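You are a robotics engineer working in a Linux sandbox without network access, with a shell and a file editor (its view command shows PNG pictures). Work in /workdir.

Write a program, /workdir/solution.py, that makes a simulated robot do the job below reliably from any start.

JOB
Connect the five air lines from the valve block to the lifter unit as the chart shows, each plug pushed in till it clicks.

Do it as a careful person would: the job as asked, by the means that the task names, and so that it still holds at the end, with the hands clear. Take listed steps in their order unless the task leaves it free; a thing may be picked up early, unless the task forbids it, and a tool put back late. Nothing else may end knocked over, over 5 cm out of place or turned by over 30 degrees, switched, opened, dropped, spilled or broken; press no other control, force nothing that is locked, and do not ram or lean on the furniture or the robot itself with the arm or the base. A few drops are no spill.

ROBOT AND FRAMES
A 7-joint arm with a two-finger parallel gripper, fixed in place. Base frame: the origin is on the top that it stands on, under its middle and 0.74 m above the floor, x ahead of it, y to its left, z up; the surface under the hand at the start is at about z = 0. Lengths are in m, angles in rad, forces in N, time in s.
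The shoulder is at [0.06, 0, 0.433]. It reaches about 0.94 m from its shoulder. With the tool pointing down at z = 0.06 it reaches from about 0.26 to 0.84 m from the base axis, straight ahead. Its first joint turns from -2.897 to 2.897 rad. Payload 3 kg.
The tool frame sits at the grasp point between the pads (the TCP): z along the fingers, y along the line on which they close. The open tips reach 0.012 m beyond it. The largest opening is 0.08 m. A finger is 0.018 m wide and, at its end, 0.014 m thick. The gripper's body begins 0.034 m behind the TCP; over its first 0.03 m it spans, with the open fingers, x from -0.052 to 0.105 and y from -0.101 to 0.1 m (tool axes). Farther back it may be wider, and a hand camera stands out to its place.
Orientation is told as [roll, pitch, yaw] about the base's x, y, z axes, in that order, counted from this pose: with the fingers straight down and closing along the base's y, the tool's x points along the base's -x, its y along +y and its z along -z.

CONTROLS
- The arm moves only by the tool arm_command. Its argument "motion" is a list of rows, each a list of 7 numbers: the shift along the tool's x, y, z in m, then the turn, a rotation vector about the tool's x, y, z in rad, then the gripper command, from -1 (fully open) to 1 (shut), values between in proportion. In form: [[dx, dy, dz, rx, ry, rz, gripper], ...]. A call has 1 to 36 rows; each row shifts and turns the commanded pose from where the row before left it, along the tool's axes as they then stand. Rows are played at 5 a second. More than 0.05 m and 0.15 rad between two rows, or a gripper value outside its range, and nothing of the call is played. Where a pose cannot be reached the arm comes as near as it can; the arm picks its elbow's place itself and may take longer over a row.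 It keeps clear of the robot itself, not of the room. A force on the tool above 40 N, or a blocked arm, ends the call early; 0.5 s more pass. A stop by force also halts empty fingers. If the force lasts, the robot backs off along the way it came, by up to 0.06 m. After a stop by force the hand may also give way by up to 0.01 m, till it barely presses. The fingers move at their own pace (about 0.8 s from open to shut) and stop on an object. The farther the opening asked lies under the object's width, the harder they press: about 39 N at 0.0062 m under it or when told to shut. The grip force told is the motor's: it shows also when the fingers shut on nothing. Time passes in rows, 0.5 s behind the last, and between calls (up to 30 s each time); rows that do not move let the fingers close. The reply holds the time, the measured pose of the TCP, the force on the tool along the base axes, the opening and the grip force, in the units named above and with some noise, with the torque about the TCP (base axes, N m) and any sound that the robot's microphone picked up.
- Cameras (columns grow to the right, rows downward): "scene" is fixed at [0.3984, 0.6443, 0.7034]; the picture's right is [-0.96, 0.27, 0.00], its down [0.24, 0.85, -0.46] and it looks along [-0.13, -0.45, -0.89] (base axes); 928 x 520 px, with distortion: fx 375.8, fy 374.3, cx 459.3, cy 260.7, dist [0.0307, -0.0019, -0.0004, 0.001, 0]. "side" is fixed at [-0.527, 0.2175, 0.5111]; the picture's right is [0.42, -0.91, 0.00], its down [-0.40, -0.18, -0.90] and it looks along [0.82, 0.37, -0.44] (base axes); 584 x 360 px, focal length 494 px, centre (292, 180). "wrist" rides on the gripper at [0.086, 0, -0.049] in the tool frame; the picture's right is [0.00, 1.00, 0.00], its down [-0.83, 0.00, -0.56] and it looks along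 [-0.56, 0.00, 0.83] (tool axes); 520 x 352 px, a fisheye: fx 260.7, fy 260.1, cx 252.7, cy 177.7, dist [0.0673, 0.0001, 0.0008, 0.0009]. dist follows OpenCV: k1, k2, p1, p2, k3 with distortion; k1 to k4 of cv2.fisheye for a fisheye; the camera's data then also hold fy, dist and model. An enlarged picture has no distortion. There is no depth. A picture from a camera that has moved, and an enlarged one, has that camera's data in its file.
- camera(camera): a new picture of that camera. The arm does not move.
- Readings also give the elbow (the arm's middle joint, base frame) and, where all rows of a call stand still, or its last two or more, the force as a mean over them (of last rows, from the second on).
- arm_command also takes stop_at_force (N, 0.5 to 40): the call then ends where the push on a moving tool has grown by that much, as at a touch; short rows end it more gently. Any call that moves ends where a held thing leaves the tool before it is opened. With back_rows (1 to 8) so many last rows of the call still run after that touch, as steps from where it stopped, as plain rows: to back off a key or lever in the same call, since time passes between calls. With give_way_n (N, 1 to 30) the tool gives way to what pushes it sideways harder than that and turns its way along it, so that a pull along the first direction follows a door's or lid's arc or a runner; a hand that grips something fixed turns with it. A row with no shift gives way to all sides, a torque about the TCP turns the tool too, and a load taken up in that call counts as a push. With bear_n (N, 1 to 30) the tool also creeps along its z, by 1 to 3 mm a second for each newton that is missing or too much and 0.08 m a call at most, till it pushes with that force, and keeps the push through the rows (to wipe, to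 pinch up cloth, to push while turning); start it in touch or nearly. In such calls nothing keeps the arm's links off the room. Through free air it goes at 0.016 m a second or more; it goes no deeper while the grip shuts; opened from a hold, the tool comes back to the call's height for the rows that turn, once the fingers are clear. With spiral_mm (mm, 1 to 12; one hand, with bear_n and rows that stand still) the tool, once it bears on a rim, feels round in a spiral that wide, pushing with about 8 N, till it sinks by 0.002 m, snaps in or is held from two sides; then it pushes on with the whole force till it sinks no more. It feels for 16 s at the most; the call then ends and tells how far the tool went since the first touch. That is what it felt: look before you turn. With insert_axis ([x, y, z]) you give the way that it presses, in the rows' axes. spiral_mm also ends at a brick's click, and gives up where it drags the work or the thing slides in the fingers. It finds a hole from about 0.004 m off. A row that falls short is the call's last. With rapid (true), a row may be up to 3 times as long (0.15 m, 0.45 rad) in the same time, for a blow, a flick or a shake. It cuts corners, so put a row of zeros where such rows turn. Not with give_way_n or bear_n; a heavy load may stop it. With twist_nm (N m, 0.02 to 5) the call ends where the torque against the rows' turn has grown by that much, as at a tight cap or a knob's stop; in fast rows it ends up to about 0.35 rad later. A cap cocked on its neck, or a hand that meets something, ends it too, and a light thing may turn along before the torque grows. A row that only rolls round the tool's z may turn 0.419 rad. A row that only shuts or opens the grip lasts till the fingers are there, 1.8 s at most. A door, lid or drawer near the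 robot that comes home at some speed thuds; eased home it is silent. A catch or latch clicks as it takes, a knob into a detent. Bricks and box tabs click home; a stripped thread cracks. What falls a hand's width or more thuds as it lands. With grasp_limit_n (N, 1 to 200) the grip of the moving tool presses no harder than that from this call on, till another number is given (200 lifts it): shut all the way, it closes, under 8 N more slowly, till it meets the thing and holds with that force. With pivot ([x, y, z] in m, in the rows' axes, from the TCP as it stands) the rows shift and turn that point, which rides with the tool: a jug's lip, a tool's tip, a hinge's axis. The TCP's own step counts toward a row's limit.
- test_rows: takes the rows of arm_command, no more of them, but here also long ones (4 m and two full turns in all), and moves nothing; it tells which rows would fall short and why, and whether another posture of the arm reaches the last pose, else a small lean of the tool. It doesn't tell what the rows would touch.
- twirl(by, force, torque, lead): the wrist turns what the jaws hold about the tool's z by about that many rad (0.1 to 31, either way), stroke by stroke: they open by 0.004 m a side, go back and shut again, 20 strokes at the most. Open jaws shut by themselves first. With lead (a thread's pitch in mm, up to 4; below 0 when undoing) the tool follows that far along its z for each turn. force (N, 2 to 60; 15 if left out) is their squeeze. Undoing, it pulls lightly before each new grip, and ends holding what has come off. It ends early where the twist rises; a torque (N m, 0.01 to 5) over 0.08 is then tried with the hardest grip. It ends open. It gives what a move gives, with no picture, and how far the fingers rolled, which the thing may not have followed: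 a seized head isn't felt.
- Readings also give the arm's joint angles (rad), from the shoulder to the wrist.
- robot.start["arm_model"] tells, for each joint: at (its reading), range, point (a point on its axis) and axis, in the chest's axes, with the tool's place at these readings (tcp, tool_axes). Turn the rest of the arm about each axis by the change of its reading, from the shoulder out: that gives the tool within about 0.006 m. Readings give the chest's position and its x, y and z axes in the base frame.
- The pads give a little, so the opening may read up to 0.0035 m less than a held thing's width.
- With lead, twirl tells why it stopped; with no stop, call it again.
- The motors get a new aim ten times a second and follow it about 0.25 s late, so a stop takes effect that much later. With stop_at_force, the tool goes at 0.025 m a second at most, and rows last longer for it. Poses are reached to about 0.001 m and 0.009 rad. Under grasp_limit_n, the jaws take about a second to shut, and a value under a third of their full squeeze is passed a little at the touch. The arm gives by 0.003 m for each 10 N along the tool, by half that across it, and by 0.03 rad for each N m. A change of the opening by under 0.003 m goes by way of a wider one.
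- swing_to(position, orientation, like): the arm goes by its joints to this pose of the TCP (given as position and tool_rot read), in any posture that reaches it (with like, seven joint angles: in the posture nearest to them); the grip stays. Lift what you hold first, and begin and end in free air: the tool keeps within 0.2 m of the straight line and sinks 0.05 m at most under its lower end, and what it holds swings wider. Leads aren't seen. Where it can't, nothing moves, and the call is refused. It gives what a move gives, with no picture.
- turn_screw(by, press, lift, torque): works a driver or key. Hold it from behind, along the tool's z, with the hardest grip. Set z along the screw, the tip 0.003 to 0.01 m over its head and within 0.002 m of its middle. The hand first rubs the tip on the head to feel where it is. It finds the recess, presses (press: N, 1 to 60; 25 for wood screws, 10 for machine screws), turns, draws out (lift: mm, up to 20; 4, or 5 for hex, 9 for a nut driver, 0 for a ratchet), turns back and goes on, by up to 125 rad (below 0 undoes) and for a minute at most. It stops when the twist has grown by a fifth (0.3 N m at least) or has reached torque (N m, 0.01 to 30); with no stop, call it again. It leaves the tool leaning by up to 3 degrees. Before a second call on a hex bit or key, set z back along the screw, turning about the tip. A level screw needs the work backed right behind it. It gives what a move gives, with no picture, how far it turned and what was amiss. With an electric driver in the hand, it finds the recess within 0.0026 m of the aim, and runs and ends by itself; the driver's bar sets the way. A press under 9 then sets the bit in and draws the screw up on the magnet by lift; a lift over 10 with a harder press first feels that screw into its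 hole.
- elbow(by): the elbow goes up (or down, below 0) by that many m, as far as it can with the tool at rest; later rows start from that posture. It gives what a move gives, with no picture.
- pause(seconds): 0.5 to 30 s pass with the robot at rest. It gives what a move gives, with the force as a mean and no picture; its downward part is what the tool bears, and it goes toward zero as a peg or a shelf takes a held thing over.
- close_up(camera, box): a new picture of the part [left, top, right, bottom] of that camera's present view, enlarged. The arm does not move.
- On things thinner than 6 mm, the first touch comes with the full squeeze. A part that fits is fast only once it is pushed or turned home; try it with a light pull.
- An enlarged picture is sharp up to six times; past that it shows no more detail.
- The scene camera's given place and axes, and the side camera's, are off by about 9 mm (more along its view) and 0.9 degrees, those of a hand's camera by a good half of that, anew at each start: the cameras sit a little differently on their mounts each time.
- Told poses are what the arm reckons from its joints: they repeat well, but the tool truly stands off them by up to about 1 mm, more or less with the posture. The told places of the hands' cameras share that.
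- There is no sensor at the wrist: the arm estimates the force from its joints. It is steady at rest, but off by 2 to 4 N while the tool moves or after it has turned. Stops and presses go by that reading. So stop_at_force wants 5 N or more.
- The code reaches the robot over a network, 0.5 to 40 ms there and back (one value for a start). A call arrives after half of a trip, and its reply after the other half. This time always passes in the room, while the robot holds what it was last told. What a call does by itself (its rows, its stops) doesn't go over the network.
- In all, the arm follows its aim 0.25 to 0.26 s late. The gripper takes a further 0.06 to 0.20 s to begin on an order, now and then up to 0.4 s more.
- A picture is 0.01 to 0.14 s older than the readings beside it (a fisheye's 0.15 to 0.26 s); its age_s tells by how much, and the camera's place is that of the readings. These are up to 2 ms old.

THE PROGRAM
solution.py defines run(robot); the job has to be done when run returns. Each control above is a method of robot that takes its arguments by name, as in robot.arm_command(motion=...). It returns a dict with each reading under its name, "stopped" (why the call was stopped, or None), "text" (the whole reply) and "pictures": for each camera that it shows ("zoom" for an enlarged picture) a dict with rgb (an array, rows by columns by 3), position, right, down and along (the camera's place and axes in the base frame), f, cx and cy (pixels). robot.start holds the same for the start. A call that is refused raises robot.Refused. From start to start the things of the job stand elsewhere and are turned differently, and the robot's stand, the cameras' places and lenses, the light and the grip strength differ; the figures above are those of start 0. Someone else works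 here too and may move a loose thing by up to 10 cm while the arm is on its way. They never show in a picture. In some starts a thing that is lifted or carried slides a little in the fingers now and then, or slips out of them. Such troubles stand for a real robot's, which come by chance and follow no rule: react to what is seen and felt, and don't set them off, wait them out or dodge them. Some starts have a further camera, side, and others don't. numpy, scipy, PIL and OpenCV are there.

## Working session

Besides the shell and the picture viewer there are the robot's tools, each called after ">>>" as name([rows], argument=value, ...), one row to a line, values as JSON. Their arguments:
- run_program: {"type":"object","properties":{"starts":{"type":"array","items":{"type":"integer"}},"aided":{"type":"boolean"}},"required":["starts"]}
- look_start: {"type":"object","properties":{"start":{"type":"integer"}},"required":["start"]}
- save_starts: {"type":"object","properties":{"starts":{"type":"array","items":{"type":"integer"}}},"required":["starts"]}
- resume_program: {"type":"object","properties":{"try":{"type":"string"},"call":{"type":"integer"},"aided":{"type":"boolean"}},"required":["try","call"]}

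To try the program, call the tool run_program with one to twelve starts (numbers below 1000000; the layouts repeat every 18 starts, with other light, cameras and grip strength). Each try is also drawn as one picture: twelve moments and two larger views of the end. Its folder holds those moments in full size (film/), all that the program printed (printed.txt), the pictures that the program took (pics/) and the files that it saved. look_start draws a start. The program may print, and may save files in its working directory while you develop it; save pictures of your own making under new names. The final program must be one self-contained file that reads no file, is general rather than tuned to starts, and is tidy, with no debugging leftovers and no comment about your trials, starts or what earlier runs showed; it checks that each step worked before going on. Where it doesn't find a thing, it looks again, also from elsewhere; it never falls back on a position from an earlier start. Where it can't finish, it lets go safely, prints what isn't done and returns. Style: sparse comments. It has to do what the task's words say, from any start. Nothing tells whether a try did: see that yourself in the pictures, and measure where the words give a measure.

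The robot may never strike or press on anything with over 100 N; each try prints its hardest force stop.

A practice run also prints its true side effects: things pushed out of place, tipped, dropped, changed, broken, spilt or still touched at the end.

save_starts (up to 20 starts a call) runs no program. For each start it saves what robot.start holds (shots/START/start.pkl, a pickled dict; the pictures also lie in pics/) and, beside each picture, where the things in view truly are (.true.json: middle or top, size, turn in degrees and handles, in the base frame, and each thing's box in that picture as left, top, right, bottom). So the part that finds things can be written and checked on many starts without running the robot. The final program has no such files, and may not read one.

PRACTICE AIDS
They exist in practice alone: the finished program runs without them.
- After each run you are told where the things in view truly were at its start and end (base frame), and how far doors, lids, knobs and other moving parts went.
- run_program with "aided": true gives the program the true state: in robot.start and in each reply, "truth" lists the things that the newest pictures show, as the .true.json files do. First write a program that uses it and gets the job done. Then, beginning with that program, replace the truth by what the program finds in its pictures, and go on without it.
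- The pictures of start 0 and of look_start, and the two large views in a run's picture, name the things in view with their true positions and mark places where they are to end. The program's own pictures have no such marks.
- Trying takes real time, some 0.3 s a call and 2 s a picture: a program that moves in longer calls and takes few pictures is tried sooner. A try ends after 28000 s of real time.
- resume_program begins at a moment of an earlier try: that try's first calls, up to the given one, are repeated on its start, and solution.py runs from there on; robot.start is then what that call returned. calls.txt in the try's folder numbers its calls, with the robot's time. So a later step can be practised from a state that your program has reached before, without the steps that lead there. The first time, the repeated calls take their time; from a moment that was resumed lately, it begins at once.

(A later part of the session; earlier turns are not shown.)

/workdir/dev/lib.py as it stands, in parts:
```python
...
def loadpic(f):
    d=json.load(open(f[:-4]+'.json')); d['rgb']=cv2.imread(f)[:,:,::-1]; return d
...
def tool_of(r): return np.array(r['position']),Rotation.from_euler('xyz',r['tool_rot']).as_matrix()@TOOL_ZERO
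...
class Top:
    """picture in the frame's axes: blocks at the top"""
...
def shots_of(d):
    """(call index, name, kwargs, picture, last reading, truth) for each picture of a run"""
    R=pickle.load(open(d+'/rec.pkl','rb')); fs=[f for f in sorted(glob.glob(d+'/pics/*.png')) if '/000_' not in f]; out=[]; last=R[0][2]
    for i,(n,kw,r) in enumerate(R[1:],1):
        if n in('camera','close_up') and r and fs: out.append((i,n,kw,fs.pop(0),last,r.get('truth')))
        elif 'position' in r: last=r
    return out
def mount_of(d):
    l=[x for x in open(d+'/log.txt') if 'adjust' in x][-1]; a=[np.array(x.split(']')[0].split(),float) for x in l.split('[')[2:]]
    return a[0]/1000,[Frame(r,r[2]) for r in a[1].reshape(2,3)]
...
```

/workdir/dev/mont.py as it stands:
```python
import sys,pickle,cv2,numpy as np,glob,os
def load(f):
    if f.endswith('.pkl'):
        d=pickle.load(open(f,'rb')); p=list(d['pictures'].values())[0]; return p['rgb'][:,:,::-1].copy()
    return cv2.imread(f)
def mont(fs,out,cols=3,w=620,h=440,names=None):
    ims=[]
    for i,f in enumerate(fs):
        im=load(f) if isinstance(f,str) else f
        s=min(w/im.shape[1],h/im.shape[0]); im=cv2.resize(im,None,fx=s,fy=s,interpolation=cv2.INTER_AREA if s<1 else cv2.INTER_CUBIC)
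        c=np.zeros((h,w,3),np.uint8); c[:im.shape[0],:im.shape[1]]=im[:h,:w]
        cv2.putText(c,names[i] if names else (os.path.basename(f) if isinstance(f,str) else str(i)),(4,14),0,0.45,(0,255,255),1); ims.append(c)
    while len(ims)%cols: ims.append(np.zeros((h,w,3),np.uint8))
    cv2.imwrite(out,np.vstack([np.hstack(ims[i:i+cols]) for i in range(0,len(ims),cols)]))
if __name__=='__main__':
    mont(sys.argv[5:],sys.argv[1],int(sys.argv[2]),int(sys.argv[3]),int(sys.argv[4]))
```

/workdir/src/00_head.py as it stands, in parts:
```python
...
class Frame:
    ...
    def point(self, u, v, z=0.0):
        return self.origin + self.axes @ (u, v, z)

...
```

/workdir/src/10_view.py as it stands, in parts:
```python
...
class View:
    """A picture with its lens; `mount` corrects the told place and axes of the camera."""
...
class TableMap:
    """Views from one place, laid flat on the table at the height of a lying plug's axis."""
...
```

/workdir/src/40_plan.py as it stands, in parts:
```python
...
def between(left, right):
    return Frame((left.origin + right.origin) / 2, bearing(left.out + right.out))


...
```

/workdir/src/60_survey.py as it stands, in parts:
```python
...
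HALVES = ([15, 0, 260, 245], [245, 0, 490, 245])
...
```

```bash
cd /workdir; cut -c1-200 runs/011_start3/log.txt | grep -v "  plug"
```

```text
[6 7s] adjust 10 rms mm 0.03089 mount [ 0.009  2.3   -1.719 -3.291  1.98   2.58 ] [0.682 0.108 1.572 0.412 0.107 1.573]
[12 14s] elbow [0.119, 0.1461, 0.7188] [1.63, 0.314, -0.969, 2.92, -0.031, -0.012, 1.419]
[13 15s]    > out of reach, approached as far as the arm can: row 1
[13 15s] elbow [0.1369, 0.1269, 0.724] [1.515, 0.284, -1.007, 2.885, -0.621, 0.014, 1.854]
[15 17s] adjust 30 rms mm 0.1974 mount [ 4.374  8.699  0.708 10.232  1.201  4.947] [0.687 0.105 1.57  0.416 0.105 1.572]
[15 17s] adjust 30 rms mm 0.1987 mount [ 4.373  8.709  0.701 10.261  1.189  4.941] [0.687 0.105 1.57  0.416 0.105 1.572]
[15 17s] labels [('12345', 0.87), ('52341', 0.11), ('CDBAE', 0.05), ('EDCAB', 0.04)]
[15 17s] labels [('ABCDE', 0.78), ('ABCDE', 0.53), ('41532', 0.17), ('43512', 0.09)]
[18 20s] signs ['1', '2', '3', '4', '5'] 0.6812 0.2152
[18 20s] signs ['B', 'A', 'D', 'E', 'C'] 0.5856 0.2152
[21 22s] edge 0.324 0.1681
[21 22s] ===== order ('green', 'yellow', 'red', 'black', 'blue')
[21 22s] clear red
[22 22s] drag 1.425 [0.017 0.307 0.007] [-0.005  0.13   0.   ] 146.9 0 0.192
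[27 32s]    > stopped in row 1: the force on the tool passed its limit at 40 N (the readings are from after the stop)
[27 32s] took 0.0122 -0.0001 [-2.63 -1.16  5.19] [0.735, 0.993, -0.017, 1.731, 0.035, 0.419, 0.562]
[27 32s] FAILED red the fingers did not shut on it
[32 38s] ===== order ('green', 'yellow', 'red', 'black', 'blue')
[32 38s] clear red
[33 38s] drag 1.432 [0.017 0.309 0.007] [-0.005  0.13   0.   ] 149.6 0 0.1937
[38 48s] took 0.0026 0.0003 [ 0.8  -0.41  1.18] [0.757, 0.995, -0.035, 1.728, 0.077, 0.422, 0.482]
[44 57s] ===== order ('green', 'yellow', 'black', 'red', 'blue')
[44 57s] clear black
[45 57s] drag 0.7614 [0.067 0.335 0.007] [-0.001  0.07   0.   ] 76.93 0 0.1741
[50 65s] took 0.0029 0.0002 [-0.53 -0.9   0.4 ] [1.047, 0.986, -0.216, 1.785, 0.45, 0.419, 1.508]
[56 72s] ===== order ('green', 'yellow', 'black', 'red', 'blue')
[56 72s] connect green C
[58 75s] near 1.009 [ 0.    -0.002 -0.   ] 0.2904 err [-1.2 -0.2  8. ] -0.7 90
[59 75s] grasp 0 [77.887 70.798  0.   ] 0.029 clutter 4.001
[62 80s] took 0.0133 -4.606e-06 [ 0.45 -0.89  1.06] [0.908, 1.096, -0.524, 1.759, 0.576, 0.531, 1.552]
[64 84s] grip [0.327 1.543 0.865] 0.8726 0.5118 err [0.7 1.  0.5] -0.8 port (array([0.224, 0.   , 0.372]), np.float64(1.034))
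[66 90s]    > the tool went since the first touch: [-0.0001, -0.0084, 0.0003] | heard: snap | stopped in row 3: it sank and bears again, or is held from two sides
[66 90s] pushed  snap [-0.408 -0.118  0.362] [ 0.844  6.301 -0.43 ]
[67 91s] pulled [0. 0. 0.] [-0.386 -4.39  -0.15 ]
[73 97s] ===== order ('green', 'yellow', 'red', 'black', 'blue')
[73 97s] connect green 5
[73 97s] elbow [0.149, 0.1327, 0.718] [1.398, 0.316, -0.904, 2.121, 0.539, 0.82, 1.693]
[74 99s]    > out of reach, approached as far as the arm can: row 1
[74 99s] elbow [0.1578, 0.116, 0.7222] [1.236, 0.264, -0.73, 2.129, 0.447, 0.791, 1.752]
[76 101s] near 1.023 [-0.001 -0.001 -0.   ] 0.2004 err [ 0.1 -0.3  7. ] -0.1 90
[77 101s] grasp 2.778 [122.471  77.113   4.   ] 0.033 clutter 0.8651
[80 106s] took 0.0133 0.0007678 [0.11 0.29 0.75] [0.831, 1.141, -0.499, 1.646, 0.52, 0.473, 0.82]
[82 110s] grip [-0.389  1.458 -3.477] -1.435 0.486 err [0.6 1.4 0.2] -0.7 port (array([ 0.159, -0.   ,  0.161]), np.float64(1.041))
[84 115s]    > the tool went since the first touch: [-0.0001, -0.0086, 0.0006] | heard: snap | stopped in row 3: it sank and bears again, or is held from two sides
[84 115s] pushed  snap [-0.069 -0.557  0.3  ] [ 2.384  6.899 -1.18 ]
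[85 116s] pulled [ 0.   0.  -0.1] [ 1.269 -0.961 -0.42 ]
[91 122s] ===== order ('yellow', 'black', 'red', 'blue')
[91 122s] connect yellow D
[91 122s] elbow [0.147, 0.135, 0.7173] [1.422, 0.321, -0.93, 2.121, 0.553, 0.827, 1.682]
[92 123s]    > out of reach, approached as far as the arm can: row 1
[92 123s] elbow [0.155, 0.1201, 0.722] [1.29, 0.272, -0.785, 2.129, 0.471, 0.799, 1.737]
[94 126s] near 1.013 [-0.001 -0.002 -0.   ] -0.3796 err [-1.4  0.7  8. ] 0.6 90
[95 126s] grasp 0 [88.128 68.581  0.   ] 0.029 clutter 0.01583
[98 131s] took 0.0133 9.539e-05 [-0.94  1.89 -0.42] [0.703, 1.428, -0.641, 1.065, 0.592, 0.855, 1.475]
[100 137s] grip [0.253 1.488 1.309] 0.7267 0.6377 err [0.3 1.3 0.6] -0.8 port (array([ 0.006, -0.   ,  0.456]), np.float64(1.043))
[102 142s]    > the tool went since the first touch: [-0.0004, -0.0082, 0.0009] | heard: snap | stopped in row 3: it sank and bears again, or is held from two sides
[102 142s] pushed  snap [0.364 0.113 0.442] [ 2.371  9.552 -0.72 ]
[103 144s] pulled [ 0.   0.  -0.1] [-0.277 -3.01  -1.34 ]
[109 149s] ===== order ('yellow', 'red', 'black', 'blue')
[109 149s] connect yellow 3
[109 149s] elbow [0.1359, 0.1578, 0.708] [1.553, 0.403, -1.079, 2.107, 0.665, 0.878, 1.614]
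[110 152s]    > out of reach, approached as far as the arm can: row 1
[110 152s] elbow [0.1621, 0.109, 0.724] [1.155, 0.246, -0.646, 2.131, 0.414, 0.782, 1.775]
[112 155s] near 1.028 [-0.002 -0.     0.   ] 0.4304 err [-0.4 -1.7  7. ] 0.5 90
[113 155s] grasp 0 [152.336  78.713   0.   ] 0.029 clutter 1.657
[116 160s] took 0.0136 9.539e-05 [-0.12  1.21  0.45] [0.768, 1.068, -0.269, 1.71, 0.447, 0.234, 0.253]
[118 165s] grip [-1.856  1.503  0.472] 1.149 0.6076 err [0.6 1.7 0.5] -0.3 port (array([0.084, 0.   , 0.216]), np.float64(1.032))
[120 170s]    > the tool went since the first touch: [0.0, -0.0083, 0.0004] | heard: snap | stopped in row 3: it sank and bears again, or is held from two sides
[120 170s] pushed  snap [ 0.059 -1.91  -0.46 ] [ 2.065  8.079 -3.92 ]
[121 171s] pulled [ 0.   0.  -0.1] [ 2.3   -0.621 -1.75 ]
[127 177s] ===== order ('red', 'black', 'blue')
[127 177s] connect red B
[127 177s] elbow [0.1451, 0.139, 0.716] [1.452, 0.333, -0.96, 2.121, 0.572, 0.831, 1.667]
[128 179s]    > out of reach, approached as far as the arm can: row 1
[128 179s] elbow [0.1551, 0.1209, 0.7209] [1.295, 0.278, -0.791, 2.128, 0.476, 0.799, 1.73]
[130 181s] near 1.004 [ 0.    -0.001  0.   ] 0.2452 err [-1.3  0.7  7. ] -0.2 90
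[131 181s] grasp 0 [53.535 72.612  0.   ] 0.025 clutter 4.871
[133 184s]    > stopped in row 5: the force on the tool changed by as much as was asked
[133 184s] FAILED red the fingers do not get down to the table
[137 188s] ===== order ('red', 'black', 'blue')
[137 188s] connect red B
[139 190s] near 1.007 [ 0.    -0.001  0.   ] 0.5379 err [-1.2  0.4  7. ] -0.5 90
[140 190s] grasp 0 [53.881 72.612  0.   ] 0.025 clutter 6.358
[142 194s]    > stopped in row 5: the force on the tool changed by as much as was asked
[142 194s] FAILED red the fingers do not get down to the table
[146 198s] ===== order ('red', 'black', 'blue')
[146 198s] connect red B
[146 198s] elbow [0.146, 0.1401, 0.7151] [1.44, 0.337, -0.948, 2.115, 0.565, 0.833, 1.679]
[147 200s]    > out of reach, approached as far as the arm can: row 1
[147 200s] elbow [0.1542, 0.124, 0.72] [1.314, 0.288, -0.812, 2.122, 0.485, 0.805, 1.731]
[149 201s] near 1.017 [-0.    -0.001  0.   ] 0.7027 err [-1.8  0.5  7. ] -0.5 90
[150 201s] grasp 0 [53.895 72.612  0.   ] 0.025 clutter 7.792
[152 205s]    > stopped in row 5: the force on the tool changed by as much as was asked
[152 205s] FAILED red the fingers do not get down to the table
[156 209s] ===== order ('black', 'blue')
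[156 209s] connect black E
[158 211s] near 1.009 [ 0.001 -0.001 -0.   ] -1.702 err [-1.5  0.2  7. ] 0.8 90
[159 211s] grasp 0.1774 [43.682 65.819  0.   ] 0.029 clutter 0
[162 216s] took 0.0133 0.0001954 [0.78 1.79 2.58] [1.499, 1.018, -0.607, 2.047, 0.876, 0.567, 1.899]
[164 220s] grip [ 0.733  1.184 -0.705] -0.8018 0.5404 err [ 0.4  1.  -0.1] -0.1 port (array([ 0.3  , -0.   ,  0.103]), np.float64(1.044))
[166 225s]    > the tool went since the first touch: [-0.0003, -0.0083, 0.0003] | heard: snap | stopped in row 3: it sank and bears again, or is held from two sides
[166 225s] pushed  snap [ 0.274 -0.265  0.309] [-0.447  7.98  -1.33 ]
[167 226s] pulled [ 0.   0.  -0.1] [-1.897 -2.942 -0.72 ]
[173 232s] ===== order ('black', 'blue')
[173 232s] connect black 4
[173 232s] elbow [0.134, 0.1622, 0.707] [1.567, 0.415, -1.093, 2.105, 0.672, 0.881, 1.611]
[174 234s]    > out of reach, approached as far as the arm can: row 1
[174 234s] elbow [0.1589, 0.116, 0.7218] [1.234, 0.264, -0.724, 2.126, 0.438, 0.792, 1.761]
[176 237s] near 1.025 [-0.001 -0.001  0.   ] -1.476 err [-0.2 -1.4  7. ] 0.7 90
[177 237s] grasp 0 [129.158  77.965   0.   ] 0.029 clutter 0
[179 241s]    > stopped in row 5: the force on the tool changed by as much as was asked
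[179 241s] FAILED black the fingers do not get down to the table
[183 246s] ===== order ('black', 'blue')
[183 246s] connect black 4
[183 246s] elbow [0.145, 0.1408, 0.7149] [1.452, 0.34, -0.956, 2.115, 0.565, 0.834, 1.682]
[184 247s]    > out of reach, approached as far as the arm can: row 1
[184 247s] elbow [0.1519, 0.127, 0.719] [1.342, 0.295, -0.834, 2.121, 0.492, 0.808, 1.73]
[186 250s] near 1.009 [-0.001 -0.001  0.   ] -2.055 err [-0.2 -1.1  7. ] 1.0 90
[187 250s] grasp 0 [128.876  77.965   0.   ] 0.029 clutter 0
[189 254s]    > stopped in row 5: the force on the tool changed by as much as was asked
[189 254s] FAILED black the fingers do not get down to the table
[193 259s] ===== order ('black', 'blue')
[193 259s] connect black 4
[193 259s] elbow [0.1392, 0.1549, 0.7092] [1.522, 0.391, -1.04, 2.1, 0.63, 0.874, 1.639]
[194 261s]    > out of reach, approached as far as the arm can: row 1
[194 261s] elbow [0.17, 0.1001, 0.724] [0.998, 0.23, -0.48, 2.124, 0.342, 0.778, 1.826]
[196 264s] near 0.9893 [-0.001 -0.001 -0.   ] -1.447 err [ 0.1 -1.1  7. ] 0.6 90
[197 264s] grasp 0 [129.313  77.965   0.   ] 0.029 clutter 0
[199 268s]    > stopped in row 5: the force on the tool changed by as much as was asked
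[199 268s] FAILED black the fingers do not get down to the table
[203 272s] ===== order ('black', 'blue')
[203 272s] connect black 4
[205 276s] near 0.9836 [-0.001 -0.001 -0.   ] -1.722 err [-0.3 -1.3  7. ] 0.7 90
[206 276s] grasp 0 [129.18   77.965   0.   ] 0.029 clutter 0
[208 280s]    > stopped in row 5: the force on the tool changed by as much as was asked
[208 280s] FAILED black the fingers do not get down to the table
[212 284s] ===== order ('blue',)
[212 284s] connect blue 2
[212 284s] elbow [0.1461, 0.143, 0.714] [1.442, 0.347, -0.953, 2.108, 0.579, 0.843, 1.665]
[213 286s]    > out of reach, approached as far as the arm can: row 1
[213 286s] elbow [0.156, 0.1248, 0.7189] [1.304, 0.293, -0.803, 2.115, 0.49, 0.81, 1.721]
[215 288s] near 1.038 [-0.    -0.001 -0.   ] 0.4664 err [-2.  -0.4  7. ] 0.7 90
[216 288s] grasp 0.003194 [49.152 79.375  0.   ] 0.029 clutter 2.13
[219 293s] took 0.0133 9.539e-05 [-0.34 -0.18  0.51] [1.508, 0.883, -0.485, 2.32, 0.949, 0.339, 1.731]
[220 295s]    > stopped in row 8: the held thing left the tool
[220 295s] FAILED blue it was stopped on the way to its port
[224 299s] ===== order ('blue',)
[224 299s] connect blue 2
[224 299s] elbow [0.1412, 0.1457, 0.714] [1.491, 0.356, -1.002, 2.117, 0.604, 0.841, 1.649]
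[225 300s]    > out of reach, approached as far as the arm can: row 1
[225 300s] elbow [0.151, 0.1271, 0.7201] [1.358, 0.295, -0.855, 2.126, 0.51, 0.806, 1.71]
[227 303s] near 1.038 [-0.    -0.001 -0.   ] -0.1203 err [-1.6  0.2  8. ] 0.5 90
[228 303s] grasp 0.09593 [45.354 79.375  0.   ] 0.029 clutter 0.9455
[231 308s] took 0.0133 0.0006954 [-0.06  0.77  3.62] [1.515, 0.874, -0.489, 2.337, 0.988, 0.351, 1.763]
[233 314s] grip [-0.131  1.627 -0.287] 0.6871 0.552 err [1.  1.9 0.4] -0.6 port (array([0.164, 0.   , 0.203]), np.float64(1.041))
[235 318s]    > the tool went since the first touch: [0.0, -0.0081, 0.0003] | heard: snap | stopped in row 3: it sank and bears again, or is held from two sides
[235 318s] pushed  snap [-0.244 -0.869  0.101] [-1.324  8.941  0.14 ]
[236 320s] pulled [ 0.   0.  -0.1] [-0.371 -1.65   0.5  ]
[242 326s] ===== order ('blue',)
[242 326s] connect blue A
[242 326s] elbow [0.148, 0.133, 0.7179] [1.403, 0.314, -0.908, 2.124, 0.541, 0.82, 1.688]
[243 327s]    > out of reach, approached as far as the arm can: row 1
[243 327s] elbow [0.1581, 0.1159, 0.7219] [1.244, 0.264, -0.74, 2.129, 0.454, 0.792, 1.745]
[246 336s] near 1.033 [ 0.001 -0.    -0.   ] 0.3074 err [-0.5  1.7  7. ] 0.9 90
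[247 336s] grasp 4.586 [329.204 434.122   0.   ] 0.021 clutter 12.46
[250 342s] took 0.0136 0.002795 [-2.14 -1.11 10.04] [0.356, 0.862, 0.283, 2.058, -0.312, 0.463, -2.457]
[252 346s] grip [ 3.722  1.226 -2.499] 1.076 0.5894 err [0.6 1.4 0.3] -1.0 port (array([ 0.303, -0.   ,  0.282]), np.float64(1.042))
[254 352s]    > the tool went since the first touch: [0.0, -0.0064, 0.0006] | heard: snap | stopped in row 3: it sank and bears again, or is held from two sides
[254 352s] pushed  snap [ 0.327 -0.769  0.322] [-0.868  8.309 -2.24 ]
[255 353s] pulled [ 0.   0.  -0.1] [-1.388 -2.031 -1.78 ]
[262 368s] ===== order ()
[265 369s] real s 494.3
```

View /workdir/runs/011_start1/film.png

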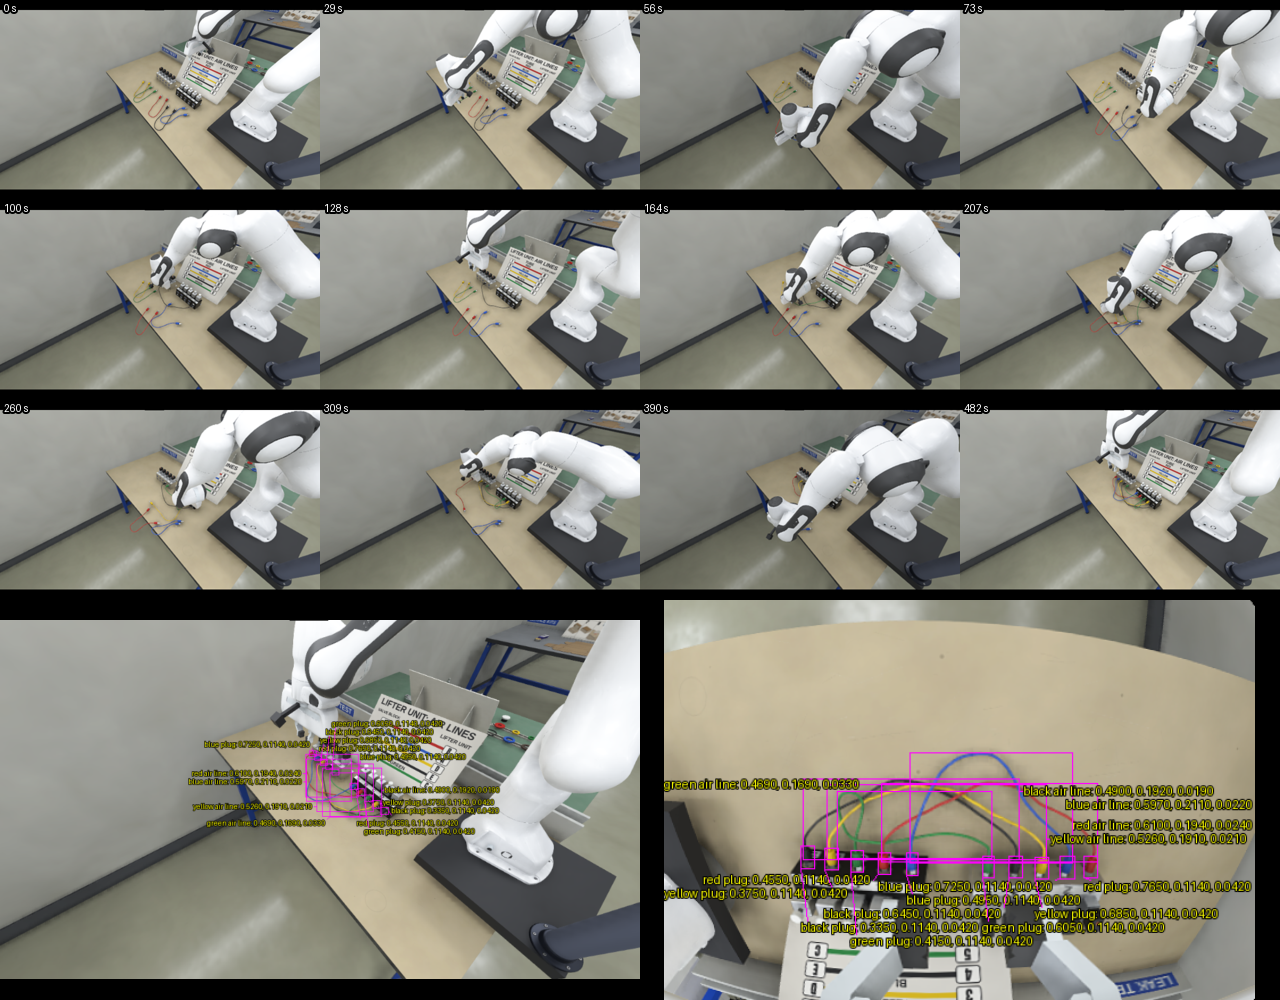

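```bash
cd /workdir; cat > dev/r.py <<'E'
import sys,pickle,numpy as np
np.set_printoptions(precision=4,suppress=True,linewidth=200)
R=pickle.load(open('/workdir/runs/'+sys.argv[1]+'/rec.pkl','rb'))
for a in sys.argv[2:]:
    lo,hi=(a.split('-')*2)[:2] if '-' in a else (a,a)
    for i in range(int(lo),int(hi)+1):
        n,kw,r=R[i]
        if 'position' in r: print(i,n[:5],len(kw.get('motion',[])),{k:v for k,v in kw.items() if k not in('motion','insert_axis')},r['time'],r['position'],r['tool_rot'],r.get('mean force',r['ft_force']),r['moment'],r['width'],(r['stopped'] or '')[:40],r.get('heard',''))
        else: print(i,n)
E
python dev/r.py 011_start3 25-27 132-133 141-142 178-179 188-189 60-62 219-220; for s in 0 11 1; do echo == $s; cut -c1-170 runs/011_start$s/log.txt | grep -E "order|FAILED|BLOCKED|clear|connect|  > .*(stopped|pop|thud)" | grep -v "heard: snap" | sed 's/===== order//; s/stopped in row//; s/the force on the tool//' | tr -d "'" | paste -sd' ' ; done
```

```text
25 arm_c 6 {} 29.1 [0.5355, 0.4125, 0.0341] [-0.001, 0.002, 0.131] [-0.4, -1.1, -0.8] [0.07, -0.02, -0.06] 0.0159  
26 arm_c 5 {'stop_at_force': 14} 30.6 [0.5349, 0.4123, 0.0122] [-0.001, 0.002, 0.131] [-2.0, -0.9, 3.8] [-0.01, -0.28, 0.08] 0.0157  
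27 arm_c 3 {} 31.5 [0.5351, 0.4123, 0.0121] [0.0, 0.0, 0.131] [-2.63, -1.16, 5.19] [0.04, 0.08, 0.06] 0.0122 stopped in row 1: the force on the tool  
132 arm_c 7 {} 182.9 [0.5184, 0.3537, 0.0339] [-0.002, -0.213, -1.552] [-0.5, 0.1, -1.9] [-0.22, -0.23, -0.11] 0.0246  
133 arm_c 5 {'stop_at_force': 14} 184.5 [0.5185, 0.3547, 0.0256] [0.01, -0.206, -1.552] [-1.7, 0.0, 4.5] [0.24, -0.2, 0.0] 0.0244 stopped in row 5: the force on the tool  
141 arm_c 7 {} 192.6 [0.5179, 0.3518, 0.033] [-0.011, -0.215, -1.545] [-0.1, -1.1, 0.3] [0.23, -0.1, 0.0] 0.0246  
142 arm_c 5 {'stop_at_force': 14} 194.1 [0.5179, 0.3522, 0.0258] [-0.007, -0.211, -1.545] [-0.9, 1.9, 1.0] [-0.2, 0.02, 0.04] 0.0244 stopped in row 5: the force on the tool  
178 arm_c 7 {} 239.2 [0.5048, 0.3129, 0.0337] [0.003, -0.208, -0.276] [-0.4, 1.9, 1.6] [-0.09, 0.3, -0.07] 0.0293  
179 arm_c 5 {'stop_at_force': 14} 240.7 [0.506, 0.3128, 0.0263] [0.013, -0.209, -0.277] [0.7, -0.6, 3.2] [0.17, 0.13, -0.04] 0.0293 stopped in row 5: the force on the tool  
188 arm_c 7 {} 252.4 [0.5036, 0.3118, 0.034] [-0.005, -0.209, -0.278] [0.7, -1.0, 1.2] [0.07, 0.01, 0.03] 0.0293  
189 arm_c 5 {'stop_at_force': 14} 253.9 [0.5042, 0.3122, 0.0264] [0.007, -0.211, -0.279] [0.5, -0.7, 1.1] [0.14, 0.03, -0.05] 0.0293 stopped in row 5: the force on the tool  
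60 arm_c 7 {} 77.5 [0.6344, 0.1957, 0.0339] [0.0, -0.209, -1.459] [-0.3, 1.5, -0.7] [-0.18, -0.18, -0.01] 0.0287  
61 arm_c 5 {'stop_at_force': 14} 79.0 [0.6339, 0.1953, 0.0138] [0.0, -0.209, -1.459] [0.0, -0.8, 1.6] [0.21, 0.2, 0.2] 0.0287  
62 arm_c 3 {} 80.5 [0.634, 0.1953, 0.0138] [0.0, -0.209, -1.452] [0.45, -0.89, 1.06] [0.11, 0.27, -0.02] 0.0133  
219 arm_c 3 {} 293.2 [0.364, 0.2853, 0.0139] [0.0, -0.213, -1.533] [-0.34, -0.18, 0.51] [0.08, 0.0, -0.03] 0.0133  
220 arm_c 25 {} 295.1 [0.445, 0.295, 0.0784] [-0.003, -0.214, -1.539] [-1.0, 0.1, -0.2] [-0.04, 0.1, -0.06] 0.0 stopped in row 8: the held thing left th 
== 0
[28 29s]  (black, green, red, blue, yellow) [28 29s] clear blue [40 45s]  (black, green, red, blue, yellow) [40 45s] connect black E [48 48s] BLOCKED its plug cannot be reached [60 61s]  (black, green, red, blue, yellow) [60 61s] connect black E [68 64s] BLOCKED its plug cannot be reached [74 70s]    >  1:  passed its limit at 40 N (the readings are from after the stop) [80 77s]  (black, green, red, blue, yellow) [80 77s] connect black E [88 80s] BLOCKED its plug cannot be reached [100 93s]  (black, green, red, blue, yellow) [100 93s] connect black E [109 97s] BLOCKED its plug cannot be reached [121 109s]  (black, green, red, blue, yellow) [121 109s] connect black E [129 112s] BLOCKED its plug cannot be reached [141 126s]  (black, green, red, blue, yellow) [141 126s] connect black E [150 130s] BLOCKED its plug cannot be reached [162 143s]  (black, green, red, blue, yellow) [162 143s] connect black E [172 156s] BLOCKED its plug cannot be reached [179 171s] FAILED black the fingers did not shut on it [184 176s]  (black, green, red, blue, yellow) [184 176s] connect black E [194 189s] BLOCKED its plug cannot be reached [201 204s] FAILED black the fingers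 did not shut on it [206 209s]  (black, green, red, blue, yellow) [206 209s] connect black E [216 223s] BLOCKED its plug cannot be reached [223 238s] FAILED black the fingers did not shut on it [228 243s]  (black, green, red, blue, yellow) [228 243s] connect black E [237 255s] BLOCKED its plug cannot be reached [244 270s] FAILED black the fingers did not shut on it [249 275s]  (green, red, blue, yellow) [249 275s] clear red [262 291s]  (green, yellow, red, blue) [262 291s] connect green C [279 317s]  (green, yellow, red, blue) [279 317s] connect green 5 [288 330s] FAILED green it sits badly in the fingers [294 339s]  (green, yellow, red, blue) [294 339s] clear yellow [307 363s]  (green, yellow, red, blue) [307 363s] connect green 5 [312 373s] BLOCKED another line lies against its plug [324 394s]  (green, yellow, red, blue) [324 394s] clear yellow [329 404s]    >  5:  changed by as much as was asked [329 404s] FAILED yellow the fingers do not get down to the table [333 410s]  (green, yellow, red, blue) [333 410s] clear yellow [338 420s]    >  5:  changed by as much as was asked [338 420s] FAILED yellow the fingers do not get down to the table [342 427s]  (green, yellow, red, blue) [342 427s] clear yellow [347 437s]    >  5:  changed by as much as was asked [347 437s] FAILED yellow the fingers do not get down to the table [351 444s]  (green, yellow, red, blue) [351 444s] connect green 5 [359 454s] FAILED green it sits badly in the fingers [365 463s]  (green, yellow, red, blue) [365 463s] connect green 5 [374 474s] FAILED green it sits badly in the fingers [380 483s]  (green, yellow, red, blue) [380 483s] connect green 5 [389 494s] FAILED green it sits badly in the fingers [395 503s]  (yellow, red, blue) [395 503s] connect yellow D [414 544s]  (yellow, red, blue) [414 544s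] connect yellow 3 [419 552s]    >  5:  passed its limit at 40 N (the readings are from after the stop) [419 552s] FAILED yellow the fingers do not get down to the table [423 557s]  (red, blue) [423 557s] connect red B [427 568s] BLOCKED another line lies against its plug [439 589s]  (red, blue) [439 589s] connect red B [458 630s]  (red, blue) [458 630s] connect red 1 [475 653s]  (blue,) [475 653s] connect blue 2 [492 678s]  (blue,) [492 678s] connect blue A [495 687s] BLOCKED another line lies against its plug [507 706s]  (blue,) [507 706s] connect blue A [511 715s] BLOCKED another line lies against its plug
== 11
[23 25s]  (red, black, green, yellow, blue) [23 25s] clear black [29 35s]    >  5:  passed its limit at 40 N (the readings are from after the stop) [29 35s] FAILED black the fingers do not get down to the table [33 40s]  (red, black, green, yellow, blue) [33 40s] clear black [45 58s]  (red, black, green, yellow, blue) [45 58s] clear green [57 79s]  (red, black, blue, yellow, green) [57 79s] connect red B [75 104s]  (red, black, blue, yellow, green) [75 104s] connect red 1 [93 129s]  (black, blue, yellow, green) [93 129s] connect black E [110 153s]  (black, blue, yellow, green) [110 153s] connect black 4 [114 158s] BLOCKED another line lies against its plug [126 172s]  (black, blue, yellow, green) [126 172s] connect black 4 [143 197s]  (blue, yellow, green) [143 197s] connect blue 2 [155 233s] FAILED blue it did not click [163 252s]  (blue, yellow, green) [163 252s] connect blue A [182 294s]  (blue, yellow, green) [182 294s] connect blue 2 [187 300s]    >  5:  passed its limit at 40 N (the readings are from after the stop) [187 300s] FAILED blue the fingers do not get down to the table [191 304s]  (blue, yellow, green) [191 304s] connect blue 2 [199 316s] FAILED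 blue it sits badly in the fingers [205 325s]  (blue, yellow, green) [205 325s] connect blue 2 [210 332s]    >  5:  changed by as much as was asked [210 332s] FAILED blue the fingers do not get down to the table [214 336s]  (yellow, green) [214 336s] connect yellow D [219 343s]    >  4:  changed by as much as was asked [219 343s] FAILED yellow the fingers do not get down to the table [223 346s]  (yellow, green) [223 346s] connect yellow D [229 354s]    >  5:  changed by as much as was asked [229 354s] FAILED yellow the fingers do not get down to the table [233 358s]  (yellow, green) [233 358s] connect yellow D [238 365s]    >  5:  changed by as much as was asked [238 365s] FAILED yellow the fingers do not get down to the table [242 369s]  (yellow, green) [242 369s] connect yellow D [248 377s]    >  5:  changed by as much as was asked [248 377s] FAILED yellow the fingers do not get down to the table [252 381s]  (green,) [252 381s] connect green C [271 424s]  (green,) [271 424s] connect green 5 [274 427s] BLOCKED another line lies against its plug [286 443s]  (green,) [286 443s] connect green 5 [289 447s] BLOCKED another line lies against its plug [301 464s]  (green,) [301 464s] connect green 5 [304 468s] BLOCKED another line lies against its plug [316 485s]  (green,) [316 485s] connect green 5 [324 502s] FAILED green it sits badly in the fingers [330 511s]  (green,) [330 511s] connect green 5 [348 538s]  ()
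== 1
[21 23s]  (black, green, yellow, red, blue) [21 23s] clear red [33 43s]  (black, green, blue, yellow, red) [33 43s] clear blue [45 62s]  (black, green, yellow, red, blue) [45 62s] connect black E [62 87s]  (black, green, yellow, red, blue) [62 87s] connect black 4 [80 113s]  (green, yellow, red, blue) [80 113s] clear blue [92 128s]  (green, yellow, red, blue) [92 128s] connect green C [109 154s]  (green, yellow, red, blue) [109 154s] connect green 5 [113 158s] BLOCKED another line lies against its plug [125 174s]  (green, yellow, red, blue) [125 174s] connect green 5 [129 178s] BLOCKED another line lies against its plug [141 194s]  (green, yellow, red, blue) [141 194s] clear yellow [153 212s]  (green, yellow, red, blue) [153 212s] connect green 5 [171 238s]  (yellow, red, blue) [171 238s] connect yellow D [189 268s]  (yellow, red, blue) [189 268s] connect yellow 3 [207 295s]  (red, blue) [207 295s] connect red 1 [225 321s]  (red, blue) [225 321s] connect red B [243 362s]  (blue,) [243 362s] connect blue 2 [250 372s] BLOCKED another line lies against its plug [263 396s]  (blue,) [263 396s] connect blue 2 [286 442s]  (blue,) [286 442s] connect blue A
```

```bash
cd /workdir; cat > dev/p.py <<'E'
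"""p.py cols w h run:call,call ... -> v/m.png (nearest picture at or before the call)"""
from lib import *
cols,w,h=map(int,sys.argv[1:4]); F=[];N=[]
for a in sys.argv[4:]:
    d,cs=a.split(':'); r,s=d.split('_'); S=shots_of(f'/workdir/runs/{int(r):03d}_start{s}')
    for c in cs.split(','):
        x=[s for s in S if s[0]<=int(c)][-1]; F.append(x[3]); N.append(f'{d}:{x[0]}')
mont(F,'/workdir/v/m.png',cols,w,h,N)
E
cat > dev/o.py <<'E'
"""o.py cols run:call,call|all -> overview maps"""
from lib import *
cols=int(sys.argv[1]); F=[];N=[]
for a in sys.argv[2:]:
    dd,cs=a.split(':'); r,s=dd.split('_'); d=f'/workdir/runs/{int(r):03d}_start{s}'; S=shots_of(d); M,B=mount_of(d); f=between(*B)
    O=[(a,b) for a,b in zip(S,S[1:]) if a[2].get('box')==HALVES[0] and a[0]>12]
    if cs!='all': O=[[o for o in O if o[0][0]<=int(c)][-1] for c in cs.split(',')]
    for o in O:
        m=TableMap([View(loadpic(x[3]),M,tool_of(x[4])) for x in o],f.point(0,0.2),0.5,0.0015)
        F.append(Top(m,f,0.76/(1400//cols),0.38,-0.02,0.42).im); N.append(f'{dd}:{o[1][0]}')
mont(F,'/workdir/v/m.png',cols,F[0].shape[1],F[0].shape[0],N)
E
cd dev; python o.py 3 11_3:21,32,44,56,127,173 11_0:28,279,294,414 11_11:143,214
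```

```text
(no output)
```

View /workdir/v/m.png

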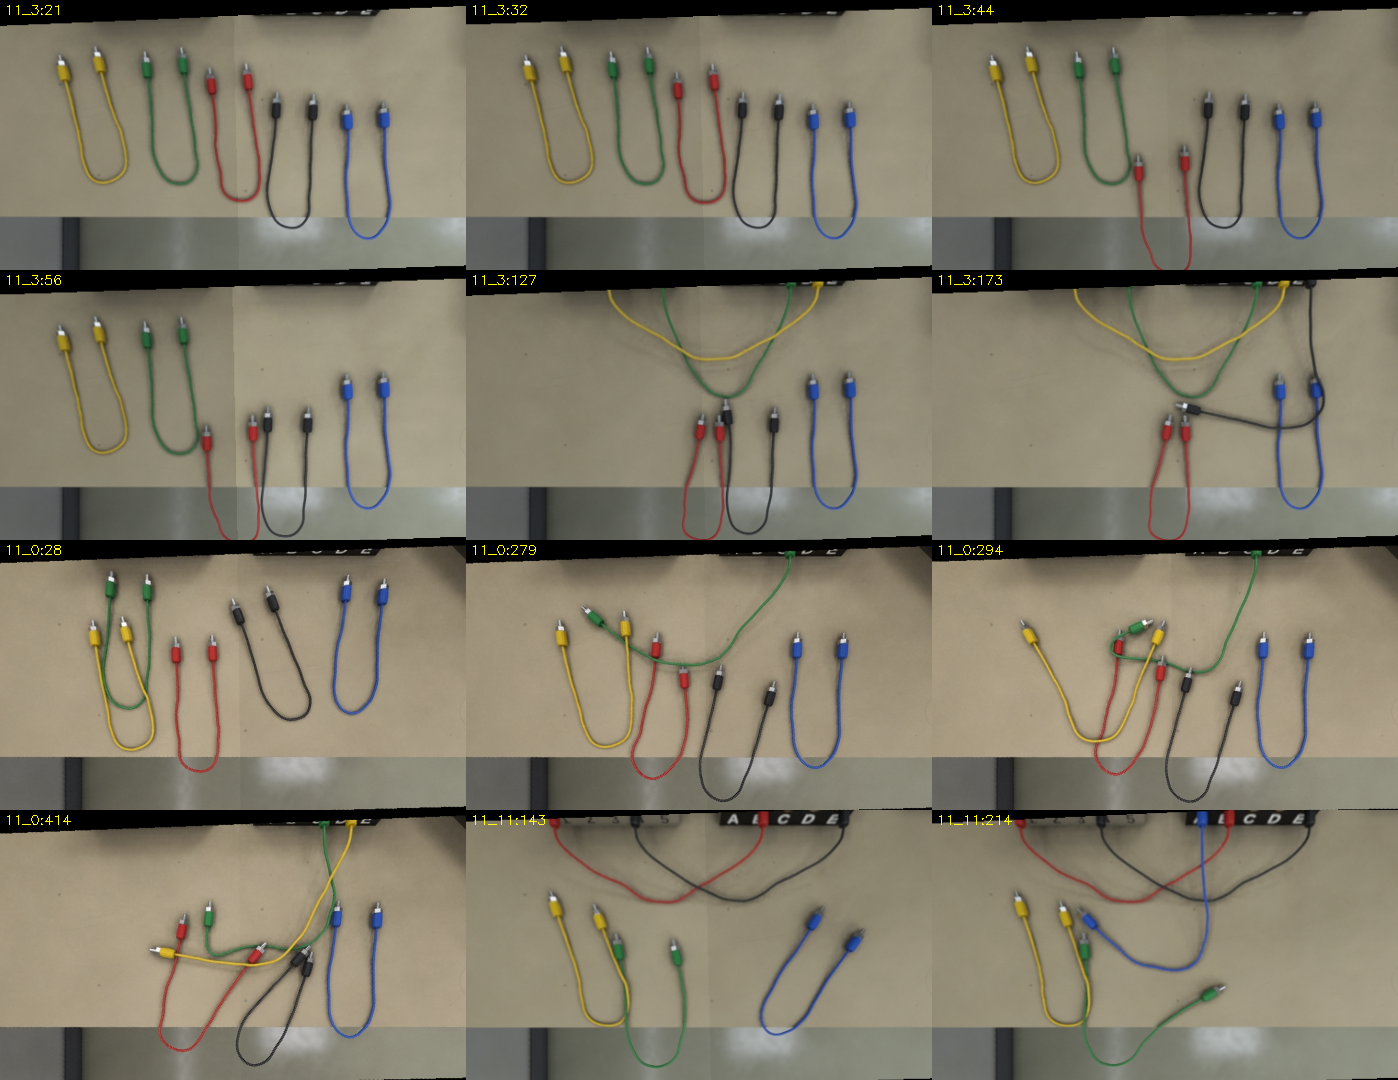

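```bash
cd /workdir; python - <<'E'
import pickle
R=pickle.load(open('runs/011_start0/rec.pkl','rb'))
for i in (43,44,48): print(i,R[i][0],len(R[i][1]['motion']),R[i][2]['text'][:600])
E
grep -E "^\[(4[0-9]|2[78][0-9]|35[0-9]|37[0-4]) " runs/011_start0/log.txt | grep -v "  plug" | cut -c1-190; echo; grep -E "^\[(14[3-9]|15[0-9]|19[0-9]|32[0-4]) " runs/011_start11/log.txt | grep -v "  plug" | cut -c1-230; cd dev; python p.py 4 340 340 11_0:288,359,374 11_11:153,199,324,146,194
```

```text
43 test_rows 5 would fall short: row 5 (row 5: the arm would meet the robot's body; short by 0.021 m and 0.0 rad; no clear posture reaches the last pose from here; it does with the tool turned by [-0.175, 0.175, -0.052] rad about the base axes)
44 test_rows 5 would fall short: row 5 (row 5: the arm would meet the robot's body; short by 0.021 m and 0.0 rad; no clear posture reaches the last pose from here; it does with the tool turned by [-0.175, 0.175, -0.052] rad about the base axes)
48 test_rows 5 would fall short: row 5 (row 5: the arm would meet the robot's body; short by 0.021 m and 0.0 rad; no clear posture reaches the last pose from here; it does with the tool turned by [-0.175, 0.175, -0.052] rad about the base axes)
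[40 45s] ===== order ('black', 'green', 'red', 'blue', 'yellow')
[40 45s] connect black E
[42 48s] near 1.035 [ 0.    -0.001 -0.   ] 1.12 err [ 0.5 -1.   8. ] 0.0 90
[48 48s] BLOCKED its plug cannot be reached
[49 48s] drag 0.4079 [0.113 0.207 0.007] [0.011 0.028 0.   ] 64.14 0 0.1318
[270 304s] grip [2.865 0.834 0.319] 0.05876 0.5299 err [1.5 0.7 0.3] -0.4 port (array([0.182, 0.   , 0.092]), np.float64(1.035))
[272 310s]    > the tool went since the first touch: [0.0045, -0.0045, 0.0001] | heard: snap | stopped in row 3: it sank and bears again, or is held from two sides
[272 310s] pushed  snap [-0.101 -0.585  0.02 ] [-1.165  7.789 -0.26 ]
[273 311s] pulled [-0.     0.141 -0.1  ] [-1.476 -3.398  0.85 ]
[279 317s] ===== order ('green', 'yellow', 'red', 'blue')
[279 317s] connect green 5
[279 317s] elbow [0.0059, 0.1501, 0.7181] [2.363, 0.323, -0.984, 2.145, 0.565, 0.805, 1.763]
[280 319s]    > out of reach, approached as far as the arm can: row 1
[280 319s] elbow [0.0251, 0.146, 0.7231] [2.222, 0.267, -0.833, 2.152, 0.475, 0.773, 1.822]
[282 321s] near 1.014 [-0.001 -0.    -0.   ] -0.3883 err [-0.3  0.1  7. ] 0.9 90
[283 321s] grasp 0 [116.662  72.062   0.   ] 0.029 clutter 0.1539
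[286 326s] took 0.0136 0.0001954 [0.42 0.51 2.33] [1.702, 1.206, -0.532, 1.548, 0.642, 0.497, 0.852]
[288 330s] grip [4.925 0.614 8.561] -18.85 0.5238 err [ 4.3  0.2 16. ] 18.9 port (array([-0.191, -0.   ,  0.087]), np.float64(1.041))
[288 330s] FAILED green it sits badly in the fingers
[351 444s] ===== order ('green', 'yellow', 'red', 'blue')
[351 444s] connect green 5
[353 446s] near 1.009 [ 0.    -0.001  0.   ] 0.04891 err [-0.4 -0.2  7. ] 0.0 90
[354 446s] grasp 0 [64.32  72.062  0.   ] 0.029 clutter 4.339
[357 452s] took 0.0136 0.0005954 [-0.77 -1.59  3.76] [2.046, 1.075, -0.581, 1.873, 0.721, 0.552, 1.681]
[359 454s] grip [6.274 0.55  7.815] -21.69 0.4818 err [ 6.4 -0.  15.9] 21.8 port (array([-0.198,  0.   ,  0.261]), np.float64(1.04))
[359 454s] FAILED green it sits badly in the fingers
[372 472s] took 0.0136 0.0002954 [-1.5  -1.31  0.67] [1.99, 1.129, -0.611, 1.742, 0.726, 0.682, 1.913]
[374 474s] grip [4.774 0.696 7.76 ] 21.71 0.4811 err [ 2.9  0.2 -0.4] -21.7 port (array([-0.012,  0.   ,  0.035]), np.float64(1.041))
[374 474s] FAILED green it sits badly in the fingers

[143 197s] ===== order ('blue', 'yellow', 'green')
[143 197s] connect blue 2
[143 197s] elbow [0.104, 0.186, 0.6981] [1.723, 0.464, -1.065, 2.054, 0.703, 0.873, 1.794]
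[144 199s]    > out of reach, approached as far as the arm can: row 1
[144 199s] elbow [0.129, 0.1562, 0.7121] [1.515, 0.346, -0.827, 2.072, 0.527, 0.798, 1.902]
[147 209s] near 1.015 [ 0.001  0.    -0.   ] 0.6024 err [0.9 0.1 8. ] -0.0 90
[148 209s] grasp 4.49 [363.371 429.83    0.   ] 0.029 clutter 3.064
[151 215s] took 0.0134 0.0004954 [-0.9   2.36  4.04] [0.674, 0.784, 0.215, 2.238, -0.525, 0.382, -2.819]
[153 222s] grip [ 0.551 -1.925 -0.583] 0.2167 0.541 err [ 0.7 -1.6 -0.6] -0.3 port (array([0.451, 0.   , 0.005]), np.float64(1.038))
[155 233s]    > out of reach, approached as far as the arm can: row 3 (row 3: joint 7 at its end (1 is at the shoulder); short by 0.0 m and 0.0 rad) | the tool went since the first touch: [0.0, -0.0029, 0.0]
[155 233s] pushed   [-0.067  4.371 -0.319] [-2.922  8.893  0.17 ]
[155 233s] FAILED blue it did not click
[158 239s] elbow [0.3841, 0.035, 0.454] [-0.115, 1.382, 1.073, 1.414, -1.358, 1.323, -3.503]
[159 241s]    > out of reach, approached as far as the arm can: row 1
[159 241s] elbow [0.36, 0.0962, 0.52] [0.164, 1.084, 0.585, 1.447, -0.85, 1.018, -3.636]
[191 304s] ===== order ('blue', 'yellow', 'green')
[191 304s] connect blue 2
[193 307s] near 1.009 [-0. -0.  0.] -0.6248 err [0.6 1.  7. ] 0.9 90
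[194 307s] grasp 0 [98.645 69.83   0.   ] 0.029 clutter 0.4893
[197 313s] took 0.0138 0.001095 [-4.46 -0.61  2.16] [0.99, 1.131, -0.4, 1.573, 0.307, 0.506, 1.374]
[199 316s] grip [ 3.823 -2.029 -6.668] -16.74 0.5578 err [ 1.  -1.3 -0.5] -0.2 port (array([ 0.289, -0.   ,  0.562]), np.float64(1.045))
[199 316s] FAILED blue it sits badly in the fingers
[322 496s] took 0.0134 0.003495 [ 1.51 -1.8   8.59] [0.997, 0.813, 0.18, 2.588, 0.326, -0.482, -0.236]
[324 502s] grip [ 5.212 -1.665  4.32 ] 22.92 0.4506 err [ 0.1 -1.6 -0.3] -25.0 port (array([0.133, 0.   , 0.194]), np.float64(1.047))
[324 502s] FAILED green it sits badly in the fingers
```

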